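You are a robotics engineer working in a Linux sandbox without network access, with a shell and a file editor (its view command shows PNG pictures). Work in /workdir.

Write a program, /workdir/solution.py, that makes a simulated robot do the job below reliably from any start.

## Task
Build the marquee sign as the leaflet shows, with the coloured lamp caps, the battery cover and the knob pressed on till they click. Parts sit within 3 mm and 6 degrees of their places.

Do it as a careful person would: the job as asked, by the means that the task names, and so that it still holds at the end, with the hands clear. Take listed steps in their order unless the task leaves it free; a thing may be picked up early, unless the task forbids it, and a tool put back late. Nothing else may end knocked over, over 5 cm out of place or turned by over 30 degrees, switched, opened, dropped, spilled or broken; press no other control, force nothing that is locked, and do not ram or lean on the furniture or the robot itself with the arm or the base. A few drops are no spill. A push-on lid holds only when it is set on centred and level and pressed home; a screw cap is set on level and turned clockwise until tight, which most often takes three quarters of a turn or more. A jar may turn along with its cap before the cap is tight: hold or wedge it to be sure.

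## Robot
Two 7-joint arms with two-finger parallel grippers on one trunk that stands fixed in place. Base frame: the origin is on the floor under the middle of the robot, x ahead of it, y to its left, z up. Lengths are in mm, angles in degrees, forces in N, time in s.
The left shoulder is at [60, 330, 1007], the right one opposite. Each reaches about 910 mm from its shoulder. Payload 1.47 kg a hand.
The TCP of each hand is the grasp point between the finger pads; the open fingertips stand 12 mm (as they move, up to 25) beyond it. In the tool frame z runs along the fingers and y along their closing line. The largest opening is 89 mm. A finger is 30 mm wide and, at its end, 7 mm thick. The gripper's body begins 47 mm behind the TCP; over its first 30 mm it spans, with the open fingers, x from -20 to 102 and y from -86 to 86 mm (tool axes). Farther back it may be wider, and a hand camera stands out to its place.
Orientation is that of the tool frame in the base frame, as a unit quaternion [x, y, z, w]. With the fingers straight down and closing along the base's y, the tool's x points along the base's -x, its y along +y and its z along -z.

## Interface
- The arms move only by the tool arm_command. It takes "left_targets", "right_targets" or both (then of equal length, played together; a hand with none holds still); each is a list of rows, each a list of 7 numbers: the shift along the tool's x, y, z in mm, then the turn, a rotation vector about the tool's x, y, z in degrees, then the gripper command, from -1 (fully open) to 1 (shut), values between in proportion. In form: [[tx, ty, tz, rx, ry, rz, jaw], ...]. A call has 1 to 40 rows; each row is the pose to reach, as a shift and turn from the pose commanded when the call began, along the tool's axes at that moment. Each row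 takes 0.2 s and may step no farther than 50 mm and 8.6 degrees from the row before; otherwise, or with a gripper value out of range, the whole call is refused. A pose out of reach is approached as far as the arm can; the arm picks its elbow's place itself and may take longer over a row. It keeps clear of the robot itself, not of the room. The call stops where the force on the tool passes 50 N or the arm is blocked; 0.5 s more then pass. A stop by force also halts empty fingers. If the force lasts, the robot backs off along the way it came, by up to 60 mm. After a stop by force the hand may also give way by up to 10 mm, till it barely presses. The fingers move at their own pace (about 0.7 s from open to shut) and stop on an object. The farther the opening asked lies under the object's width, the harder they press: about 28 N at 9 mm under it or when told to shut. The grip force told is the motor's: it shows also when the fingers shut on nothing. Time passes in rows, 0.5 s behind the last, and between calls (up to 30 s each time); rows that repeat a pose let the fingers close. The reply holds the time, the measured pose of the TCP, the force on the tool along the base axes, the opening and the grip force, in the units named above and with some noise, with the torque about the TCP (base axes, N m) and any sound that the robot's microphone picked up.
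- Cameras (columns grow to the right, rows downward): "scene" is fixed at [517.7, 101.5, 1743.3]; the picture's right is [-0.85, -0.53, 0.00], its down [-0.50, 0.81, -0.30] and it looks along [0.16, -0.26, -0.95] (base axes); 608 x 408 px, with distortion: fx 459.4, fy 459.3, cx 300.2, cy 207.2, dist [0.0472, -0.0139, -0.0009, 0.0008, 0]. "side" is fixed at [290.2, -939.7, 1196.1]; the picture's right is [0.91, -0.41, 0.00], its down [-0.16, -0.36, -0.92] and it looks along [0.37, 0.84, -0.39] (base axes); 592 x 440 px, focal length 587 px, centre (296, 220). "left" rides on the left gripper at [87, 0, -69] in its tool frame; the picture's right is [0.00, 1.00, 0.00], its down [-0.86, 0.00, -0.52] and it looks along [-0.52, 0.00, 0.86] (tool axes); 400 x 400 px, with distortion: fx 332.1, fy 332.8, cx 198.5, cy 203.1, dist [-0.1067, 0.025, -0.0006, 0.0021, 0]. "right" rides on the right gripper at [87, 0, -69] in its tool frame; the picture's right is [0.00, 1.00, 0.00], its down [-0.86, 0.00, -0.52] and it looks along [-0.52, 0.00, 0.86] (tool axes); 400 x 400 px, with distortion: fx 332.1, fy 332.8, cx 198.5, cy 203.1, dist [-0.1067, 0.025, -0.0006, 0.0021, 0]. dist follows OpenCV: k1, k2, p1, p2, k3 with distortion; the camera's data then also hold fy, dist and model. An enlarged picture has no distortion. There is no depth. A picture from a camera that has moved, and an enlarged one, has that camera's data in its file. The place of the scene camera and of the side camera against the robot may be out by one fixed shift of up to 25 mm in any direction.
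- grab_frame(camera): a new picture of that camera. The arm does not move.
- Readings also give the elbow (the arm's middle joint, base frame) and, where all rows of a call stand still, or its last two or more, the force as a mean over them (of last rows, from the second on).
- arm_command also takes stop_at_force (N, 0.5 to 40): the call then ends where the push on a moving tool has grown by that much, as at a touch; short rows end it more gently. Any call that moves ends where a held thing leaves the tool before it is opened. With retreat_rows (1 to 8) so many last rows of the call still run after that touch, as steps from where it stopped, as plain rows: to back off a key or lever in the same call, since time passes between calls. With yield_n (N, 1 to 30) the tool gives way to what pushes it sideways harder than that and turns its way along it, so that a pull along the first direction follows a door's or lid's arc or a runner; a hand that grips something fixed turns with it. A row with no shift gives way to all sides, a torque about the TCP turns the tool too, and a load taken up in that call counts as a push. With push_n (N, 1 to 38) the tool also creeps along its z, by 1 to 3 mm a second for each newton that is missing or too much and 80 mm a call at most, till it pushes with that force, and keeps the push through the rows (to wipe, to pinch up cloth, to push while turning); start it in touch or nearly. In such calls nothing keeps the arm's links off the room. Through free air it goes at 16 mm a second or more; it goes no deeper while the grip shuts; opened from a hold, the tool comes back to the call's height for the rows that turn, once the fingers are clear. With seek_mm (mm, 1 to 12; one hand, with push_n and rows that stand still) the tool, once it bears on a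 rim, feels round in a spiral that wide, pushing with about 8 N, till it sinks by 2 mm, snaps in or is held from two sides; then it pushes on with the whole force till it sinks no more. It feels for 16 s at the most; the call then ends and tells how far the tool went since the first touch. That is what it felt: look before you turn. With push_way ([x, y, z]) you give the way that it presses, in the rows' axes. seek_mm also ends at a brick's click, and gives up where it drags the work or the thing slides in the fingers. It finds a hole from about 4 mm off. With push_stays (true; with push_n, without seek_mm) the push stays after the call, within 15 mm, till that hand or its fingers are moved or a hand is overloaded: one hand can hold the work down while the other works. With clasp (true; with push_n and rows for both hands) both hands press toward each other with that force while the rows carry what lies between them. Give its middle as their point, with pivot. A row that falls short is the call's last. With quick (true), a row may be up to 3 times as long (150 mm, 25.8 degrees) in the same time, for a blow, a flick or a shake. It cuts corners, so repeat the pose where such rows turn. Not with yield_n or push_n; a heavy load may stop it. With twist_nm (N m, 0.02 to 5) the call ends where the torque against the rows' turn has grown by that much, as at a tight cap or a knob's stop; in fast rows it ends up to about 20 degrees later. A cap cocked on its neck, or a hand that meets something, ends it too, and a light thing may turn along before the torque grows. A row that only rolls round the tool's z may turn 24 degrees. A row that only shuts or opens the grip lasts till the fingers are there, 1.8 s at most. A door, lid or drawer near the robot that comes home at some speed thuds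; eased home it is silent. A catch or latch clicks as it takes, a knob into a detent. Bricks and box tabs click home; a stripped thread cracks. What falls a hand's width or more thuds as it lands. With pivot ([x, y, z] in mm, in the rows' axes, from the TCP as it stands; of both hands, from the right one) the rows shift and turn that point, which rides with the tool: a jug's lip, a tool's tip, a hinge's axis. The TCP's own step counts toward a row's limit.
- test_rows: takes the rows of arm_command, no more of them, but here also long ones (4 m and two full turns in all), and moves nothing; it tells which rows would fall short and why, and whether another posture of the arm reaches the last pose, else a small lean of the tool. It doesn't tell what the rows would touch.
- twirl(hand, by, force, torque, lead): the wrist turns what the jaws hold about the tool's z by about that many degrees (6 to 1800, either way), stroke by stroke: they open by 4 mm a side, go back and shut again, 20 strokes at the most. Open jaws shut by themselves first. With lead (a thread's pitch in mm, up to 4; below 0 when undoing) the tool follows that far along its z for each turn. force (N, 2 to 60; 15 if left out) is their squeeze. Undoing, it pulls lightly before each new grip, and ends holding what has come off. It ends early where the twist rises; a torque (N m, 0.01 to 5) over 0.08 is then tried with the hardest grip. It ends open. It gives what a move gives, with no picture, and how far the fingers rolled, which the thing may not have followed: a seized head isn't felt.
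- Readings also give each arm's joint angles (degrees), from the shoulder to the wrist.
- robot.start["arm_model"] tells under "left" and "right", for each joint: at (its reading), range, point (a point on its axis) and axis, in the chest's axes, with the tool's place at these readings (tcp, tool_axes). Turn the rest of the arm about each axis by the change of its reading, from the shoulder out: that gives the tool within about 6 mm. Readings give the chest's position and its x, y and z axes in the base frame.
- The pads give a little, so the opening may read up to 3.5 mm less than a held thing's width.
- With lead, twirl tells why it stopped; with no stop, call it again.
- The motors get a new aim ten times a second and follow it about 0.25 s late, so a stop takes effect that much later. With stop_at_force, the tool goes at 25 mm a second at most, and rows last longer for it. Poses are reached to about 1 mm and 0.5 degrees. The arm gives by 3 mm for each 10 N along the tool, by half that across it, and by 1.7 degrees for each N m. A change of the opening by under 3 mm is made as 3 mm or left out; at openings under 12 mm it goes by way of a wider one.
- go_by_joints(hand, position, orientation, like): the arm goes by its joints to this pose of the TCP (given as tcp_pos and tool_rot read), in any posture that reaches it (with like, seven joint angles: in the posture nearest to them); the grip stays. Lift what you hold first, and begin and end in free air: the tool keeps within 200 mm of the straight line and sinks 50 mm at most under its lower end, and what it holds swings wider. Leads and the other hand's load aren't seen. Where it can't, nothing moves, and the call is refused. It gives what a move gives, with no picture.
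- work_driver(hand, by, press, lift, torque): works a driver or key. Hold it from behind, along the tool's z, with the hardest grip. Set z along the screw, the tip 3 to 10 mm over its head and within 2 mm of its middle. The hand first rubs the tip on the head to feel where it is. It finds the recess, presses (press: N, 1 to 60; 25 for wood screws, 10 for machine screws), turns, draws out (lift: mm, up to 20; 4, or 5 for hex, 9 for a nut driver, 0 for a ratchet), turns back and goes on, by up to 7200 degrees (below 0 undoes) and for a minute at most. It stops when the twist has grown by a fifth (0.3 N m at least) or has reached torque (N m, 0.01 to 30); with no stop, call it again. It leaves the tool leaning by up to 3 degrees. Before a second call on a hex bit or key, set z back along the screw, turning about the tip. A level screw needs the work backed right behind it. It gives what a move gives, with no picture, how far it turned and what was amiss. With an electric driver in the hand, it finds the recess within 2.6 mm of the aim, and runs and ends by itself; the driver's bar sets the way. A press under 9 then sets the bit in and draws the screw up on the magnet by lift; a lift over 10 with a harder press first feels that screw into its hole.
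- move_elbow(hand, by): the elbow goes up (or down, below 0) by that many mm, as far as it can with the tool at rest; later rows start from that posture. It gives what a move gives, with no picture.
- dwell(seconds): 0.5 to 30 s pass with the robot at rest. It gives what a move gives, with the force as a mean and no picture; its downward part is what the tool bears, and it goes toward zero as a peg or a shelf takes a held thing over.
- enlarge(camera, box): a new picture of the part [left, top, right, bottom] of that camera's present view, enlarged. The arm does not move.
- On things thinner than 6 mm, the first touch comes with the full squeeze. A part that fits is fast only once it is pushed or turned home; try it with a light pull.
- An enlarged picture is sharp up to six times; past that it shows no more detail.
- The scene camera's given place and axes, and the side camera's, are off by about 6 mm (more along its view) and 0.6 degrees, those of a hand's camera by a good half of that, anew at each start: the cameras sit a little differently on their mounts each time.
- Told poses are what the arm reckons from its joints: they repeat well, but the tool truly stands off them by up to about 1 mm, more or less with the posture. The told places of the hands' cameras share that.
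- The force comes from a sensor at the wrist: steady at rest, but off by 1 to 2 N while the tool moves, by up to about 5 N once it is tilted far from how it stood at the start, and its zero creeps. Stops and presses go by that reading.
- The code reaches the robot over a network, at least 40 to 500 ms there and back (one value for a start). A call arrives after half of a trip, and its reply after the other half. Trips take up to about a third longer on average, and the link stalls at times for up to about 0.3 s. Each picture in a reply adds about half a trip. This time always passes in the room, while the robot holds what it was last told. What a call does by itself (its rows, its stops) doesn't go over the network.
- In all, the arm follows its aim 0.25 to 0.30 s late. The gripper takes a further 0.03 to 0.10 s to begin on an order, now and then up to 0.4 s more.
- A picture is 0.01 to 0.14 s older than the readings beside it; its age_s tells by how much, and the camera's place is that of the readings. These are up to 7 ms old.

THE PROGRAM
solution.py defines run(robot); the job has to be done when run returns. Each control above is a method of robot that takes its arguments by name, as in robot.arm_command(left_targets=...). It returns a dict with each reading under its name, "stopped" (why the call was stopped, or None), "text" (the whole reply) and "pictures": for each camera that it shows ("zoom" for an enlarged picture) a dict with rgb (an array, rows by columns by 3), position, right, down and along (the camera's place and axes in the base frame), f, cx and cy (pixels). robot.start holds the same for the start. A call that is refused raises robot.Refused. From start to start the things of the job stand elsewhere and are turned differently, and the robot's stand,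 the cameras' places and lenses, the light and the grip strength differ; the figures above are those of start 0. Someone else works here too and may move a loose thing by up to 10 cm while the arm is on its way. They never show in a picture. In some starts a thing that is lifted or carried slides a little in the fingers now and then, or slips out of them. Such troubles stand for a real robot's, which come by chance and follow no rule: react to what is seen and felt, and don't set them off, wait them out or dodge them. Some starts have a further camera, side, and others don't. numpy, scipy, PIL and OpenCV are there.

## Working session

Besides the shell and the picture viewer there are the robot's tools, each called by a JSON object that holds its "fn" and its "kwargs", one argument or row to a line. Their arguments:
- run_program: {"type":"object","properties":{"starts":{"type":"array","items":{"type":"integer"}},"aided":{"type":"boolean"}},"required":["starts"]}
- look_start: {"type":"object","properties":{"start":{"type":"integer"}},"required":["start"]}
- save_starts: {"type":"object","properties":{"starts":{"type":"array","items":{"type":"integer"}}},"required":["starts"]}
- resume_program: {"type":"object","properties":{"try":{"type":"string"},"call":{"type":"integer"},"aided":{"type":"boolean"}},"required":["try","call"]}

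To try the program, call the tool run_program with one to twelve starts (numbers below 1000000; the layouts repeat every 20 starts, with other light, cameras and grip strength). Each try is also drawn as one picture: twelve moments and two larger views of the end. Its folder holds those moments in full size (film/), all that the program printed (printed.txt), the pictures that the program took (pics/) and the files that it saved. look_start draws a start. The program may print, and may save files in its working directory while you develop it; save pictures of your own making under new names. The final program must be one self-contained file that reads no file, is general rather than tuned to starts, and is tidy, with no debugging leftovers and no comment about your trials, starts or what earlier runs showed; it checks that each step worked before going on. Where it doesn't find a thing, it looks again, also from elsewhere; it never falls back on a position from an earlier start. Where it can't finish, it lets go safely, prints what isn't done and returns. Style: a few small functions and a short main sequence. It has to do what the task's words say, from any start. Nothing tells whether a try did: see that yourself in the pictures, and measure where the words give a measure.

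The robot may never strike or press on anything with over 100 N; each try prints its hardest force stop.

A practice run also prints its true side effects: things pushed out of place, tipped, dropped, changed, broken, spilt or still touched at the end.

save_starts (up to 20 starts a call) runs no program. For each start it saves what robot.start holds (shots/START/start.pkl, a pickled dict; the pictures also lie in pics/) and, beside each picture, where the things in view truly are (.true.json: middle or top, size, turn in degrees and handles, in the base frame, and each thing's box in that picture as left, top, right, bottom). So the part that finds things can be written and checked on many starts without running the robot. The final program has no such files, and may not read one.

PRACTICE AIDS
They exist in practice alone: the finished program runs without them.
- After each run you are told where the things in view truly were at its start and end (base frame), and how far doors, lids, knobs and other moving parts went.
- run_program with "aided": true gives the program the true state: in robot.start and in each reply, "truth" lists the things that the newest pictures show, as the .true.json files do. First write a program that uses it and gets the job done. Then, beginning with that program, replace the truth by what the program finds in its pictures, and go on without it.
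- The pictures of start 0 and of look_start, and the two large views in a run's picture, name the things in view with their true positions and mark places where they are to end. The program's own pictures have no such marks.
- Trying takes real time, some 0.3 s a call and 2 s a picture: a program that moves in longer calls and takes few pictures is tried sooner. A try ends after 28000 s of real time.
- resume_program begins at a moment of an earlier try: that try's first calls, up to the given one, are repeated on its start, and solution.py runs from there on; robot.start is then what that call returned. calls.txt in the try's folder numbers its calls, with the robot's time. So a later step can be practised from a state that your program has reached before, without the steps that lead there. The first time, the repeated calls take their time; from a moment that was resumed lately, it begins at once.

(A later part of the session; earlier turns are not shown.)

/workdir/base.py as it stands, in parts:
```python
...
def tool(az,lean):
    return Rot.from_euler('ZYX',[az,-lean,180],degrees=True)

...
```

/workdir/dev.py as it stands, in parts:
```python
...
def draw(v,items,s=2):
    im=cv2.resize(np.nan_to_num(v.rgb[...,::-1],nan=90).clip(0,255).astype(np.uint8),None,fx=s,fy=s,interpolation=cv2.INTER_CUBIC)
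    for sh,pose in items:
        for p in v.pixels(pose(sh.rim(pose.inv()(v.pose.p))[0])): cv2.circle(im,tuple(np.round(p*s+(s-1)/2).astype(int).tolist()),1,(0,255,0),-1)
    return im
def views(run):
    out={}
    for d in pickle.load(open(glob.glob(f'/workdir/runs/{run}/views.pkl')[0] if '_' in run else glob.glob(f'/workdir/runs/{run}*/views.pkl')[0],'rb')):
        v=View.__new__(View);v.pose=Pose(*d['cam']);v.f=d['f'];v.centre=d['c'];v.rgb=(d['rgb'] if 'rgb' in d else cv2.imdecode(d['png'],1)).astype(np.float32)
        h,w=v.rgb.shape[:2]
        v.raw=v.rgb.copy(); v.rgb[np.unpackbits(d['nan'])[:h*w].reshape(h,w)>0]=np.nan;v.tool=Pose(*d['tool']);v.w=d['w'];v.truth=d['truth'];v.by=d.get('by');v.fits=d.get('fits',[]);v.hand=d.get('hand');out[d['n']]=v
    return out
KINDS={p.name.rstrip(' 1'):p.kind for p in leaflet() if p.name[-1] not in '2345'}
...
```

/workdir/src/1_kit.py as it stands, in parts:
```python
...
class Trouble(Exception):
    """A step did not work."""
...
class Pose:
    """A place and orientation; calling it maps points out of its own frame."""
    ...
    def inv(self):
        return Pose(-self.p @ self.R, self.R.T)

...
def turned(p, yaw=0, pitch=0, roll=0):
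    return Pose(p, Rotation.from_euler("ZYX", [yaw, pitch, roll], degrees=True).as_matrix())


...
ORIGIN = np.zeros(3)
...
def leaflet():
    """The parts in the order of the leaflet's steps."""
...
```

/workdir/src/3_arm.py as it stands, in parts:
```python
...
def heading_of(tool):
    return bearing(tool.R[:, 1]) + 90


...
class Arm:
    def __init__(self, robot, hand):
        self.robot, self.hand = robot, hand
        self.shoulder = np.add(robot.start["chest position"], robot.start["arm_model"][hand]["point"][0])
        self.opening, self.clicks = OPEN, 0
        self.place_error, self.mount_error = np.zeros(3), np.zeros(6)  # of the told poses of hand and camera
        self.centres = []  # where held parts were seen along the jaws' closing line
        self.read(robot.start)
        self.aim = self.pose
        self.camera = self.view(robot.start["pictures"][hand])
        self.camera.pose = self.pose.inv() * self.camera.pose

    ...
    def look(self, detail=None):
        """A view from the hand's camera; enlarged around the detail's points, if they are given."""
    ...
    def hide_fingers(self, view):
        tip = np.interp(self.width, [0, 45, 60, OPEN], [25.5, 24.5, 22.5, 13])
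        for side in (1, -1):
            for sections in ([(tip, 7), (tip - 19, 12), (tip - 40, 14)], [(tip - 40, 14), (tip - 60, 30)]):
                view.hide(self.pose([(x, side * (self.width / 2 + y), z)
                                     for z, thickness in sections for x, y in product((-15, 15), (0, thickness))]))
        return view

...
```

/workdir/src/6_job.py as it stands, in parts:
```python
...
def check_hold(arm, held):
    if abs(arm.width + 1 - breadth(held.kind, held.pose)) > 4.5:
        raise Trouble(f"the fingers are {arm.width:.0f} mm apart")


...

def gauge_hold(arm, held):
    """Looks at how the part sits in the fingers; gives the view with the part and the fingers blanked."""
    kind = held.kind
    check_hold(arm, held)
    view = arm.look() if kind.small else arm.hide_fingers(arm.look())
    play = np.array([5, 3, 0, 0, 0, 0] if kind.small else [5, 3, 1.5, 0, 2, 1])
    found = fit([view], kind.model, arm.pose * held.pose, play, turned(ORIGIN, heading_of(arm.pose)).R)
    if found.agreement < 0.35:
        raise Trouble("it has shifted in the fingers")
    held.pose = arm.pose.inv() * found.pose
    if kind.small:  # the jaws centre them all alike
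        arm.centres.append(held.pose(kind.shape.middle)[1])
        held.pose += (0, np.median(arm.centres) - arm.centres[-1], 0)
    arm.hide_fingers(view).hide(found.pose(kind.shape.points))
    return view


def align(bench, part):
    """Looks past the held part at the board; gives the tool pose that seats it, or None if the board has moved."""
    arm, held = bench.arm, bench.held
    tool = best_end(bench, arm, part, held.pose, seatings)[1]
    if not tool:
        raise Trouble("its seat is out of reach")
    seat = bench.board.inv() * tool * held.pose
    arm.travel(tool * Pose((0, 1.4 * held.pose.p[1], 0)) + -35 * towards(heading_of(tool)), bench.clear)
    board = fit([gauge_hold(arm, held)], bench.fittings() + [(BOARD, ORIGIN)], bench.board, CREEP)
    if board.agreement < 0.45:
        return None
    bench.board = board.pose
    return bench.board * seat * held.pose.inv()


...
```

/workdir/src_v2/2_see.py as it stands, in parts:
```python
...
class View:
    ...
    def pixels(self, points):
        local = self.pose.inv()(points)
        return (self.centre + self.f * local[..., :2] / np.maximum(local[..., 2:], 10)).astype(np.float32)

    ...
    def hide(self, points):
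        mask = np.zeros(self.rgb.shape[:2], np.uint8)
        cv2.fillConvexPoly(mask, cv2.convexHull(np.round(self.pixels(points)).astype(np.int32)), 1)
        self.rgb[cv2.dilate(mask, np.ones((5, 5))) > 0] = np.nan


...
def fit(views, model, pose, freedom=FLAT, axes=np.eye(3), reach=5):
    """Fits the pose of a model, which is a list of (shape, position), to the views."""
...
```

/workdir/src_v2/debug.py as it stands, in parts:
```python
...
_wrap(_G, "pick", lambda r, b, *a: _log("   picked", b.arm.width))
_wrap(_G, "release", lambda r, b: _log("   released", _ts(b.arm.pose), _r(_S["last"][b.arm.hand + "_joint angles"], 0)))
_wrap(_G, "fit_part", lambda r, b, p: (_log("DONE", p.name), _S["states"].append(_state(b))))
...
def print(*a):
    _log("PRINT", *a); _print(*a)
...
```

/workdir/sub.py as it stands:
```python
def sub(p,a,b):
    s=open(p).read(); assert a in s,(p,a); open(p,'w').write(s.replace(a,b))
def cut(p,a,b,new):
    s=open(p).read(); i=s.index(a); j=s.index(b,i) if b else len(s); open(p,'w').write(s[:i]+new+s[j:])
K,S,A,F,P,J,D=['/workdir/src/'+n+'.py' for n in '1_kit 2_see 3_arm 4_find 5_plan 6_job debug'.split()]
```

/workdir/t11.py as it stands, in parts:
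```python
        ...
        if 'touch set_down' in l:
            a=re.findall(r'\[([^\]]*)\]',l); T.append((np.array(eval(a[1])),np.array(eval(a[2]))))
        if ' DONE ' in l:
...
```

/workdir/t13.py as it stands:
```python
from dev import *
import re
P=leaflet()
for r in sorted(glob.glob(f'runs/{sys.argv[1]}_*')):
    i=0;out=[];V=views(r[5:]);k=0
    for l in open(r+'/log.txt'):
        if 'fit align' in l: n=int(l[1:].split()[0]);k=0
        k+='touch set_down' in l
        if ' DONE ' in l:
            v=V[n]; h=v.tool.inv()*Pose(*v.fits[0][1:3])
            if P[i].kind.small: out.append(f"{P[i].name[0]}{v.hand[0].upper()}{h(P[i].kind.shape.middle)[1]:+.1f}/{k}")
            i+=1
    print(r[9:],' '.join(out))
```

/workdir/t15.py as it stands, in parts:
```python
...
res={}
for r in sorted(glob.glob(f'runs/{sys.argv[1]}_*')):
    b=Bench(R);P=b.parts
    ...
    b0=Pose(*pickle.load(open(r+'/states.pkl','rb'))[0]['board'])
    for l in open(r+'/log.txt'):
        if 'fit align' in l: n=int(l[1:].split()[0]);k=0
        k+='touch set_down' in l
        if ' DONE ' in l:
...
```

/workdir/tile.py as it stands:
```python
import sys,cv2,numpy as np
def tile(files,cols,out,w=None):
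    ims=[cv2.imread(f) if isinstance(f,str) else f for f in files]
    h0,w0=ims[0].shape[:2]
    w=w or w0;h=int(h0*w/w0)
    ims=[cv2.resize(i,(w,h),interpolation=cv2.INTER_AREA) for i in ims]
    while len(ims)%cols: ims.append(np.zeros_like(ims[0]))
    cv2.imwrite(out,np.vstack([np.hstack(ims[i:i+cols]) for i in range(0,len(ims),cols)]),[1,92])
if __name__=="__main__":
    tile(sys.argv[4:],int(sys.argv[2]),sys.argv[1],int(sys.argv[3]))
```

```bash
cd /workdir; cat > t17.py <<'EOF'
from dev import *
import re
P=leaflet()
for r in sorted(glob.glob(f'runs/{sys.argv[1]}_*')):
    i=0;V=views(r[5:]);out={'left':[],'right':[]}
    for l in open(r+'/log.txt'):
        a=re.findall(r'\[([^\]]*)\]',l)
        if 'fit align' in l and ('board' not in l or sys.argv[1]=='015' and n!=int(l[1:].split()[0])): T=[];d=np.array(eval(a[2]))
        if l[0]=='[' and 'fit ' in l and 'pick' in l or 'fit align' in l: n=int(l[1:].split()[0])
        if 'touch set_down' in l: T.append((np.array(eval(a[1])),np.array(eval(a[2]))))
        if 'released' in l: rel=np.array(eval(a[1]))
        if 'touch feel' in l: f0=np.array(eval(a[2]))
        if ' DONE ' in l:
            if 'cap' in P[i].name:
                v=V[n]; c=Pose(*v.fits[0][1:3]); h=v.tool.inv()*c; b=Pose(*v.fits[1][1:3]); ax=turned(ORIGIN,heading_of(v.tool)).R[:,0]
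                plan=b(P[i].seat)-v.tool.R@h.p
                tc=[t for t in v.truth if 'cap' in t['name'] and t['centre'][2]>810]; tb=[t for t in v.truth if 'board' in t['name']]
                e=((c.p-b.p)-np.subtract(tc[0]['centre'],tb[0]['centre']))@ax if tc and tb else np.nan
                out[v.hand].append([e,d@ax,h.p[0],(T[0][0]-plan)@ax,(T[-1][0]-plan)@ax,(rel-plan)@ax,(T[-1][1]-f0)@ax])
            i+=1
    import warnings; warnings.simplefilter('ignore')
    if out['left']: print(r[9:].ljust(10),*[np.nanmean(out[k],0).round(1) for k in out])
print('vision err, d, hold x, first, last, released, F')
EOF
python3 t17.py 015; python3 t17.py 019; python3 t17.py 020
```

```text
start12    [  0.8   1.4 -13.5   0.7   0.7  -0.3   1. ] [  1.1   0.9 -13.8   0.6   0.6  -0.1   0.6]
start13    [  0.6   2.  -12.7   0.6   0.6   0.2   1.7] [  0.2   1.4 -13.2   0.7   0.8  -0.2   1.2]
start14    [ -0.1   0.  -14.4   0.4   0.2   0.2  -0.1] [  0.2   0.1 -14.7   0.3   0.3   0.3   0.2]
start15    [  0.2   1.1 -13.7   0.7   0.7   0.1   0.6] [  0.2   0.1 -14.7   0.4   0.4   0.2   0.2]
start16    [ -0.8  -0.3 -14.8  -0.   -0.3  -0.   -0.5] [ -0.1  -0.4 -15.1   0.    0.    0.2  -0. ]
start7     [  1.4   0.8 -13.9   0.5   0.3   0.    0.8] [ -0.2   1.3 -13.5   1.    1.    0.    2.5]
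start8     [  0.7   0.1 -14.6   0.2   0.2  -0.2   0.1] [  0.5   1.3 -13.2   0.8   0.8   0.1   0.8]
vision err, d, hold x, first, last, released, F
start105   [  nan   0.7 -13.8   0.5   0.5   0.3  -0. ] [  nan  -0.2 -14.7   0.4   0.4   0.1  -0.1]
start17    [  nan   0.7 -13.7   0.3   0.3   0.    0.5] [  nan   0.4 -14.3   0.3   0.3   0.2   0.2]
start18    [  nan  -0.4 -15.    0.1   0.1   0.2  -0.2] [  nan  -0.2 -14.7   0.1   0.    0.2  -0.3]
start19    [  nan  -0.2 -14.8  -0.   -0.    0.1  -0.1] [  nan   1.3 -13.2   0.5   0.5   0.1   0.5]
start213   [  nan  -0.4 -14.7  -0.1  -0.2  -0.2  -0.1] [  nan   1.8 -13.    0.7   0.9  -0.1   1.7]
start322   [  nan   0.5 -14.2   0.3   0.2  -0.    0.3] [  nan   0.1 -14.5   0.1   0.1   0.1  -0. ]
vision err, d, hold x, first, last, released, F
start1053  [  nan   0.5 -14.2   0.3   0.4   0.4  -0.2] [  nan   1.2 -13.6   0.9   0.9  -0.1   0.9]
start401   [  nan   1.7 -13.1   0.8   0.7  -0.2   0.9] [  nan   1.7 -13.1   1.    1.1   0.2   1.9]
start438   [  nan   1.2 -13.7   0.8   0.8   0.1   1.2] [  nan   0.9 -13.8   0.6   0.6   0.1   0.4]
start519   [  nan  -0.  -14.7   0.   -0.2  -0.1  -0.2] [  nan   0.4 -14.1   0.1   0.   -0.5   0.5]
start604   [  nan   1.5 -13.4   0.8   0.8   0.2   1.1] [  nan   1.5 -13.4   1.    1.   -0.    1.6]
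start711   [  nan   0.6 -14.4   0.7   0.5   0.    0.9] [  nan   0.5 -13.9   0.5   0.5   0.1   0.6]
start826   [  nan   0.8 -13.7   0.8   0.6   0.    1.2] [  nan   1.1 -13.7   0.7   0.7  -0.1   0.9]
start940   [  nan   1.1 -13.6   0.8   0.7   0.2   1.2] [  nan  -0.1 -14.5   0.1   0.2   0.1   0. ]
vision err, d, hold x, first, last, released, F
```

```bash
cd /workdir && python3 - <<'EOF'
from dev import *
import tile
ims=[]
for r,idx in (('020_start401',(4,9,13)),('020_start604',(4,9,13)),('019_start18',(4,9,13)),('019_start213',(4,9,13))):
    V=[(n,v) for n,v in views(r).items() if v.by=='gauge_hold']
    for k in idx:
        n,v=V[k]; f=v.fits[0]; sh=KINDS[f[0]].shape; p=Pose(*f[1:3]); v.rgb=v.raw
        im=draw(v,[(sh,p)],4); c=(v.pixels(p(sh.middle))*4).astype(int)
        ims.append(im[c[1]-190:c[1]+190,c[0]-160:c[0]+160])
tile.tile(ims,6,'v/a.jpg')
EOF
```

```text
(no output)
```

View /workdir/v/a.jpg

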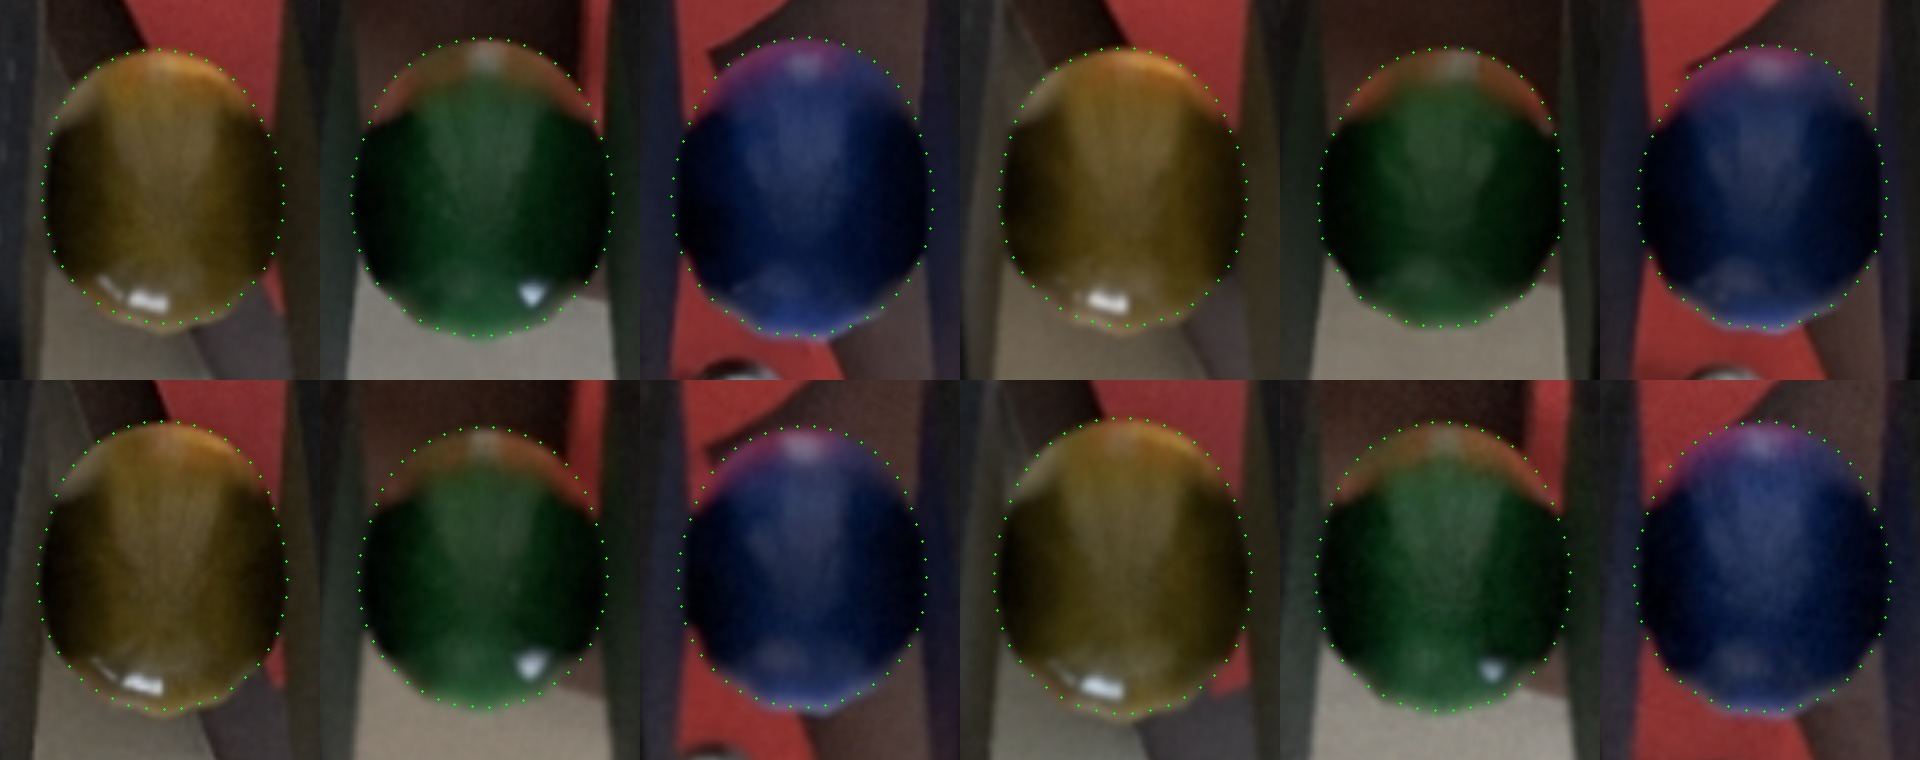

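```bash
cd /workdir && cat > t18.py <<'EOF'
from dev import *
import re
P=leaflet(); rows=[]
for r in sorted(sum((glob.glob(f'runs/{a}_*') for a in sys.argv[1:]),[])):
    i=0;V=views(r[5:]);out=[]
    for l in open(r+'/log.txt'):
        a=re.findall(r'\[([^\]]*)\]',l)
        if 'fit align' in l and 'board' not in l: T=[];d=np.array(eval(a[2]));n=int(l[1:].split()[0])
        if 'touch set_down' in l: T.append((np.array(eval(a[1])),np.array(eval(a[2]))))
        if 'released' in l: rel=np.array(eval(a[1]))
        if 'touch feel' in l: f0=np.array(eval(a[2]))
        if ' DONE ' in l:
            v=V[n]; ax=turned(ORIGIN,heading_of(v.tool)).R[:,0]
            out.append([i,v.hand=='left',d@ax,(T[-1][0]-rel)@ax,(T[-1][1]-f0)@ax,len(T)]); i+=1
    out=np.array(out)
    for o in out: rows.append([*o,np.median(out[3:16][out[3:16,1]==o[1],2])])
rows=np.array(rows)
for name,sel in (('R',[0]),('A',[1]),('B',[2]),('caps',range(3,16)),('bat',[16]),('cover',[17]),('knob',[18])):
    a=rows[np.isin(rows[:,0],sel)]
    print(name.ljust(6),'touches',a[:,5].mean().round(2),*[f"| {k} = {np.polyfit(a[:,6],a[:,j],1)} r {np.corrcoef(a[:,6],a[:,j])[0,1]:.2f} sd {a[:,j].std():.2f}" for k,j in (('d',2),('spring',3),('F',4))])
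EOF
python3 t18.py 019 020
```

```text
R      touches 1.36 | d = [ 0.9  -0.21] r 0.87 sd 0.70 | spring = [0.07 0.23] r 0.13 sd 0.34 | F = [ 0.16 -0.25] r 0.30 sd 0.36
A      touches 1.5 | d = [1.03 0.32] r 0.83 sd 0.78 | spring = [ 0.57 -0.16] r 0.76 sd 0.47 | F = [ 0.36 -0.17] r 0.36 sd 0.62
B      touches 1.93 | d = [ 1.25 -0.21] r 0.81 sd 0.97 | spring = [0.11 0.11] r 0.29 sd 0.25 | F = [0.17 0.37] r 0.13 sd 0.78
caps   touches 1.42 | d = [ 1.   -0.03] r 0.87 sd 0.76 | spring = [0.52 0.04] r 0.70 sd 0.50 | F = [ 0.84 -0.05] r 0.63 sd 0.89
bat    touches 2.57 | d = [ 0.84 -0.43] r 0.94 sd 0.60 | spring = [ 0.21 -0.35] r 0.38 sd 0.37 | F = [ 0.18 -0.2 ] r 0.24 sd 0.50
cover  touches 1.86 | d = [1.08 0.35] r 0.87 sd 0.84 | spring = [-0.01  0.46] r -0.01 sd 0.41 | F = [0.38 0.16] r 0.60 sd 0.43
knob   touches 1.93 | d = [ 0.78 -0.6 ] r 0.84 sd 0.63 | spring = [ 0.24 -0.07] r 0.51 sd 0.32 | F = [ 0.08 -0.11] r 0.21 sd 0.27
```

```bash
cd /workdir && rm -rf src_v2 && cp -r src src_v2 && cat > e.py <<'EOF'
from sub import *
cut(J,'def gauge_hold(','def align(','''def gauge_hold(arm, held):
    """Looks at how the part sits in the fingers; gives the view with the part and the fingers blanked."""
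    kind, expected, axes = held.kind, arm.pose * held.pose, turned(ORIGIN, heading_of(arm.pose)).R
    check_hold(arm, held)
    view = arm.look() if kind.small else arm.hide_fingers(arm.look())
    play = np.array([5, 3, 0, 0, 0, 0] if kind.small else [5, 3, 1.5, 0, 2, 1])
    found = fit([view], kind.model, expected, play, axes)
    if found.agreement < 0.35:
        raise Trouble("it has shifted in the fingers")
    offset = (found.pose.p - expected.p) @ axes
    arm.offsets.append(offset)
    usual = np.median(arm.offsets, 0).clip(-2, 2)
    # A forward offset that every hold shows is mostly the arm's own error. Sideways, the jaws centre small parts.
    error = (0.7 * usual[0], (offset[1] - usual[1]) * kind.small, 0)
    held.pose = arm.pose.inv() * (found.pose + -axes @ error)
    arm.hide_fingers(view).hide(found.pose(kind.shape.points))
    return view


''')
sub(A,"self.centres = []  # where held parts were seen along the jaws' closing line","self.offsets = []  # how far held parts were seen from where they were meant to be")
EOF
python3 e.py; for s in 401 604 826 711 519; do grep "fit align" runs/020_start$s/log.txt | grep -v board | sed -E 's/.*align (\w+) .* d \[(.*), (.*), .*\] \[.*/\3/' | tr '\n' ' '; echo; done; python3 t13.py 020
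```

```text
-0.3 -0.2 -0.0 -0.7 -0.7 -0.4 -0.6 -1.0 0.3 0.3 0.8 0.8 -0.1 -0.1 -0.1 -0.1 -0.2 -1.3 -0.3 
-0.0 0.1 0.5 -0.2 -0.3 -0.0 -0.1 -0.4 0.6 0.4 1.0 0.8 -0.2 0.0 0.2 0.1 0.0 -1.1 0.0 
0.4 0.8 0.9 0.1 0.5 0.3 0.4 0.3 0.2 0.0 0.5 0.4 -0.3 -0.4 -0.0 -0.1 -0.2 -1.4 -0.0 
-0.5 0.5 0.5 0.1 0.3 0.2 0.2 -0.0 -0.4 -0.5 -0.3 -0.5 -0.7 -0.7 -0.6 -0.6 -0.6 -1.8 -0.7 
0.4 -0.4 -0.3 -0.5 -0.2 -0.3 -0.3 -0.5 0.5 0.7 -0.1 0.3 -0.1 0.4 0.4 0.2 0.1 -0.9 0.3 
start1053 yL-0.1/2 yL-0.0/2 yL-0.0/2 yL-0.0/1 yL+0.1/1 gR-0.1/1 gR-0.2/2 gR-0.2/2 gR-0.2/1 bR-0.0/1 bR-0.2/2 bR-0.3/1 bR-0.1/1 bR-0.1/2 bR+1.1/2 kR-0.2/1
start401 yL-0.1/2 yL-0.1/2 yL-0.1/1 yL-0.1/2 yL-0.0/2 gR+0.3/2 gR+0.3/2 gR+0.3/2 gR+0.3/2 bR+0.4/1 bR+0.3/2 bR+0.2/2 bR+0.2/2 bR+0.2/2 bR+1.3/3 kR+0.3/2
start438 yL+0.6/1 yL+0.5/1 yL+0.4/1 yL+0.4/1 yL+0.5/2 gR+0.1/1 gR+0.2/1 gR+0.1/1 gR+0.1/1 bR+0.3/1 bR+0.2/1 bR+0.1/1 bR+0.1/1 bR+0.0/1 bR+1.2/2 kR+0.1/2
start519 yL+0.4/2 yL+0.4/2 yL+0.4/2 yL+0.3/2 yL+0.5/2 gR-0.4/1 gR-0.3/1 gR-0.0/1 gR-0.2/1 bR+0.1/2 bR-0.3/2 bR-0.3/1 bR-0.2/1 bR-0.1/2 bR+0.9/2 kR-0.3/3
start604 yL-0.5/2 yL-0.5/2 yL-0.5/3 yL-0.5/2 yL-0.4/2 gR-0.1/1 gR-0.0/2 gR+0.1/1 gR-0.0/2 bR+0.3/1 bR+0.0/2 bR-0.0/1 bR-0.0/1 bR-0.0/1 bR+1.1/2 kR-0.1/1
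start711 yL-0.5/2 yL-0.6/2 yL-0.5/2 yL-0.5/2 yL-0.4/2 gR+0.6/1 gR+0.8/1 gR+0.7/1 gR+0.7/1 bR+0.8/1 bR+0.7/1 bR+0.7/1 bR+0.7/1 bR+0.6/1 bR+1.8/2 kR+0.7/2
start826 yL-0.8/2 yL-0.8/2 yL-0.7/4 yL-0.8/1 yL-0.7/2 gR+0.2/2 gR+0.4/1 gR+0.3/1 gR+0.2/1 bR+0.3/1 bR+0.4/1 bR+0.2/1 bR+0.2/1 bR+0.3/3 bR+1.4/3 kR+0.0/2
start940 yL+1.2/2 yL+1.1/2 yL+1.1/2 yL+1.1/1 yL+1.2/2 gR+0.4/1 gR+0.7/1 gR+0.7/1 gR+0.8/1 bR+0.9/1 bR+0.3/1 bR+0.5/1 bR+0.7/2 bR+0.6/4 bR+1.7/1 kR+0.6/2
```

```bash
cd /workdir && ls && cat mk.sh && diff -r src src_v2; wc -l src/*
```

```text
base.py
col.py
dev.py
e.py
ev.py
exp
fn.sh
g1.pkl
g1.py
g2.py
g3.py
geo0.py
kin.py
mk.sh
pics
runs
shape_fit.py
shots
solution.py
src
src_v1
src_v2
start0
sub.py
sv.py
t1.py
t10.py
t11.py
t12.py
t13.py
t14.py
t15.py
t16.py
t17.py
t18.py
t2.py
t3.py
t4.py
t5.py
t6.py
t7.py
t8.py
t9.py
tile.py
v
wig.py
#!/bin/bash
# ./mk.sh [final | exp/file.py]
cd /workdir; cat src/[0-9]*.py > solution.py
if [ "$1" != final ]; then cat src/debug.py $1 >> solution.py; fi
python3 -c "import solution"
diff -r src/3_arm.py src_v2/3_arm.py
37c37
<         self.offsets = []  # how far held parts were seen from where they were meant to be
---
>         self.centres = []  # where held parts were seen along the jaws' closing line
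diff -r src/6_job.py src_v2/6_job.py
49c49
<     kind, expected, axes = held.kind, arm.pose * held.pose, turned(ORIGIN, heading_of(arm.pose)).R
---
>     kind = held.kind
53c53
<     found = fit([view], kind.model, expected, play, axes)
---
>     found = fit([view], kind.model, arm.pose * held.pose, play, turned(ORIGIN, heading_of(arm.pose)).R)
56,61c56,59
<     offset = (found.pose.p - expected.p) @ axes
<     arm.offsets.append(offset)
<     usual = np.median(arm.offsets, 0).clip(-2, 2)
<     # A forward offset that every hold shows is mostly the arm's own error. Sideways, the jaws centre small parts.
<     error = (0.7 * usual[0], (offset[1] - usual[1]) * kind.small, 0)
<     held.pose = arm.pose.inv() * (found.pose + -axes @ error)
---
>     held.pose = arm.pose.inv() * found.pose
>     if kind.small:  # the jaws centre them all alike
>         arm.centres.append(held.pose(kind.shape.middle)[1])
>         held.pose += (0, np.median(arm.centres) - arm.centres[-1], 0)
  288 src/1_kit.py
  193 src/2_see.py
  177 src/3_arm.py
  208 src/4_find.py
   95 src/5_plan.py
  208 src/6_job.py
   82 src/debug.py
 1251 total
```

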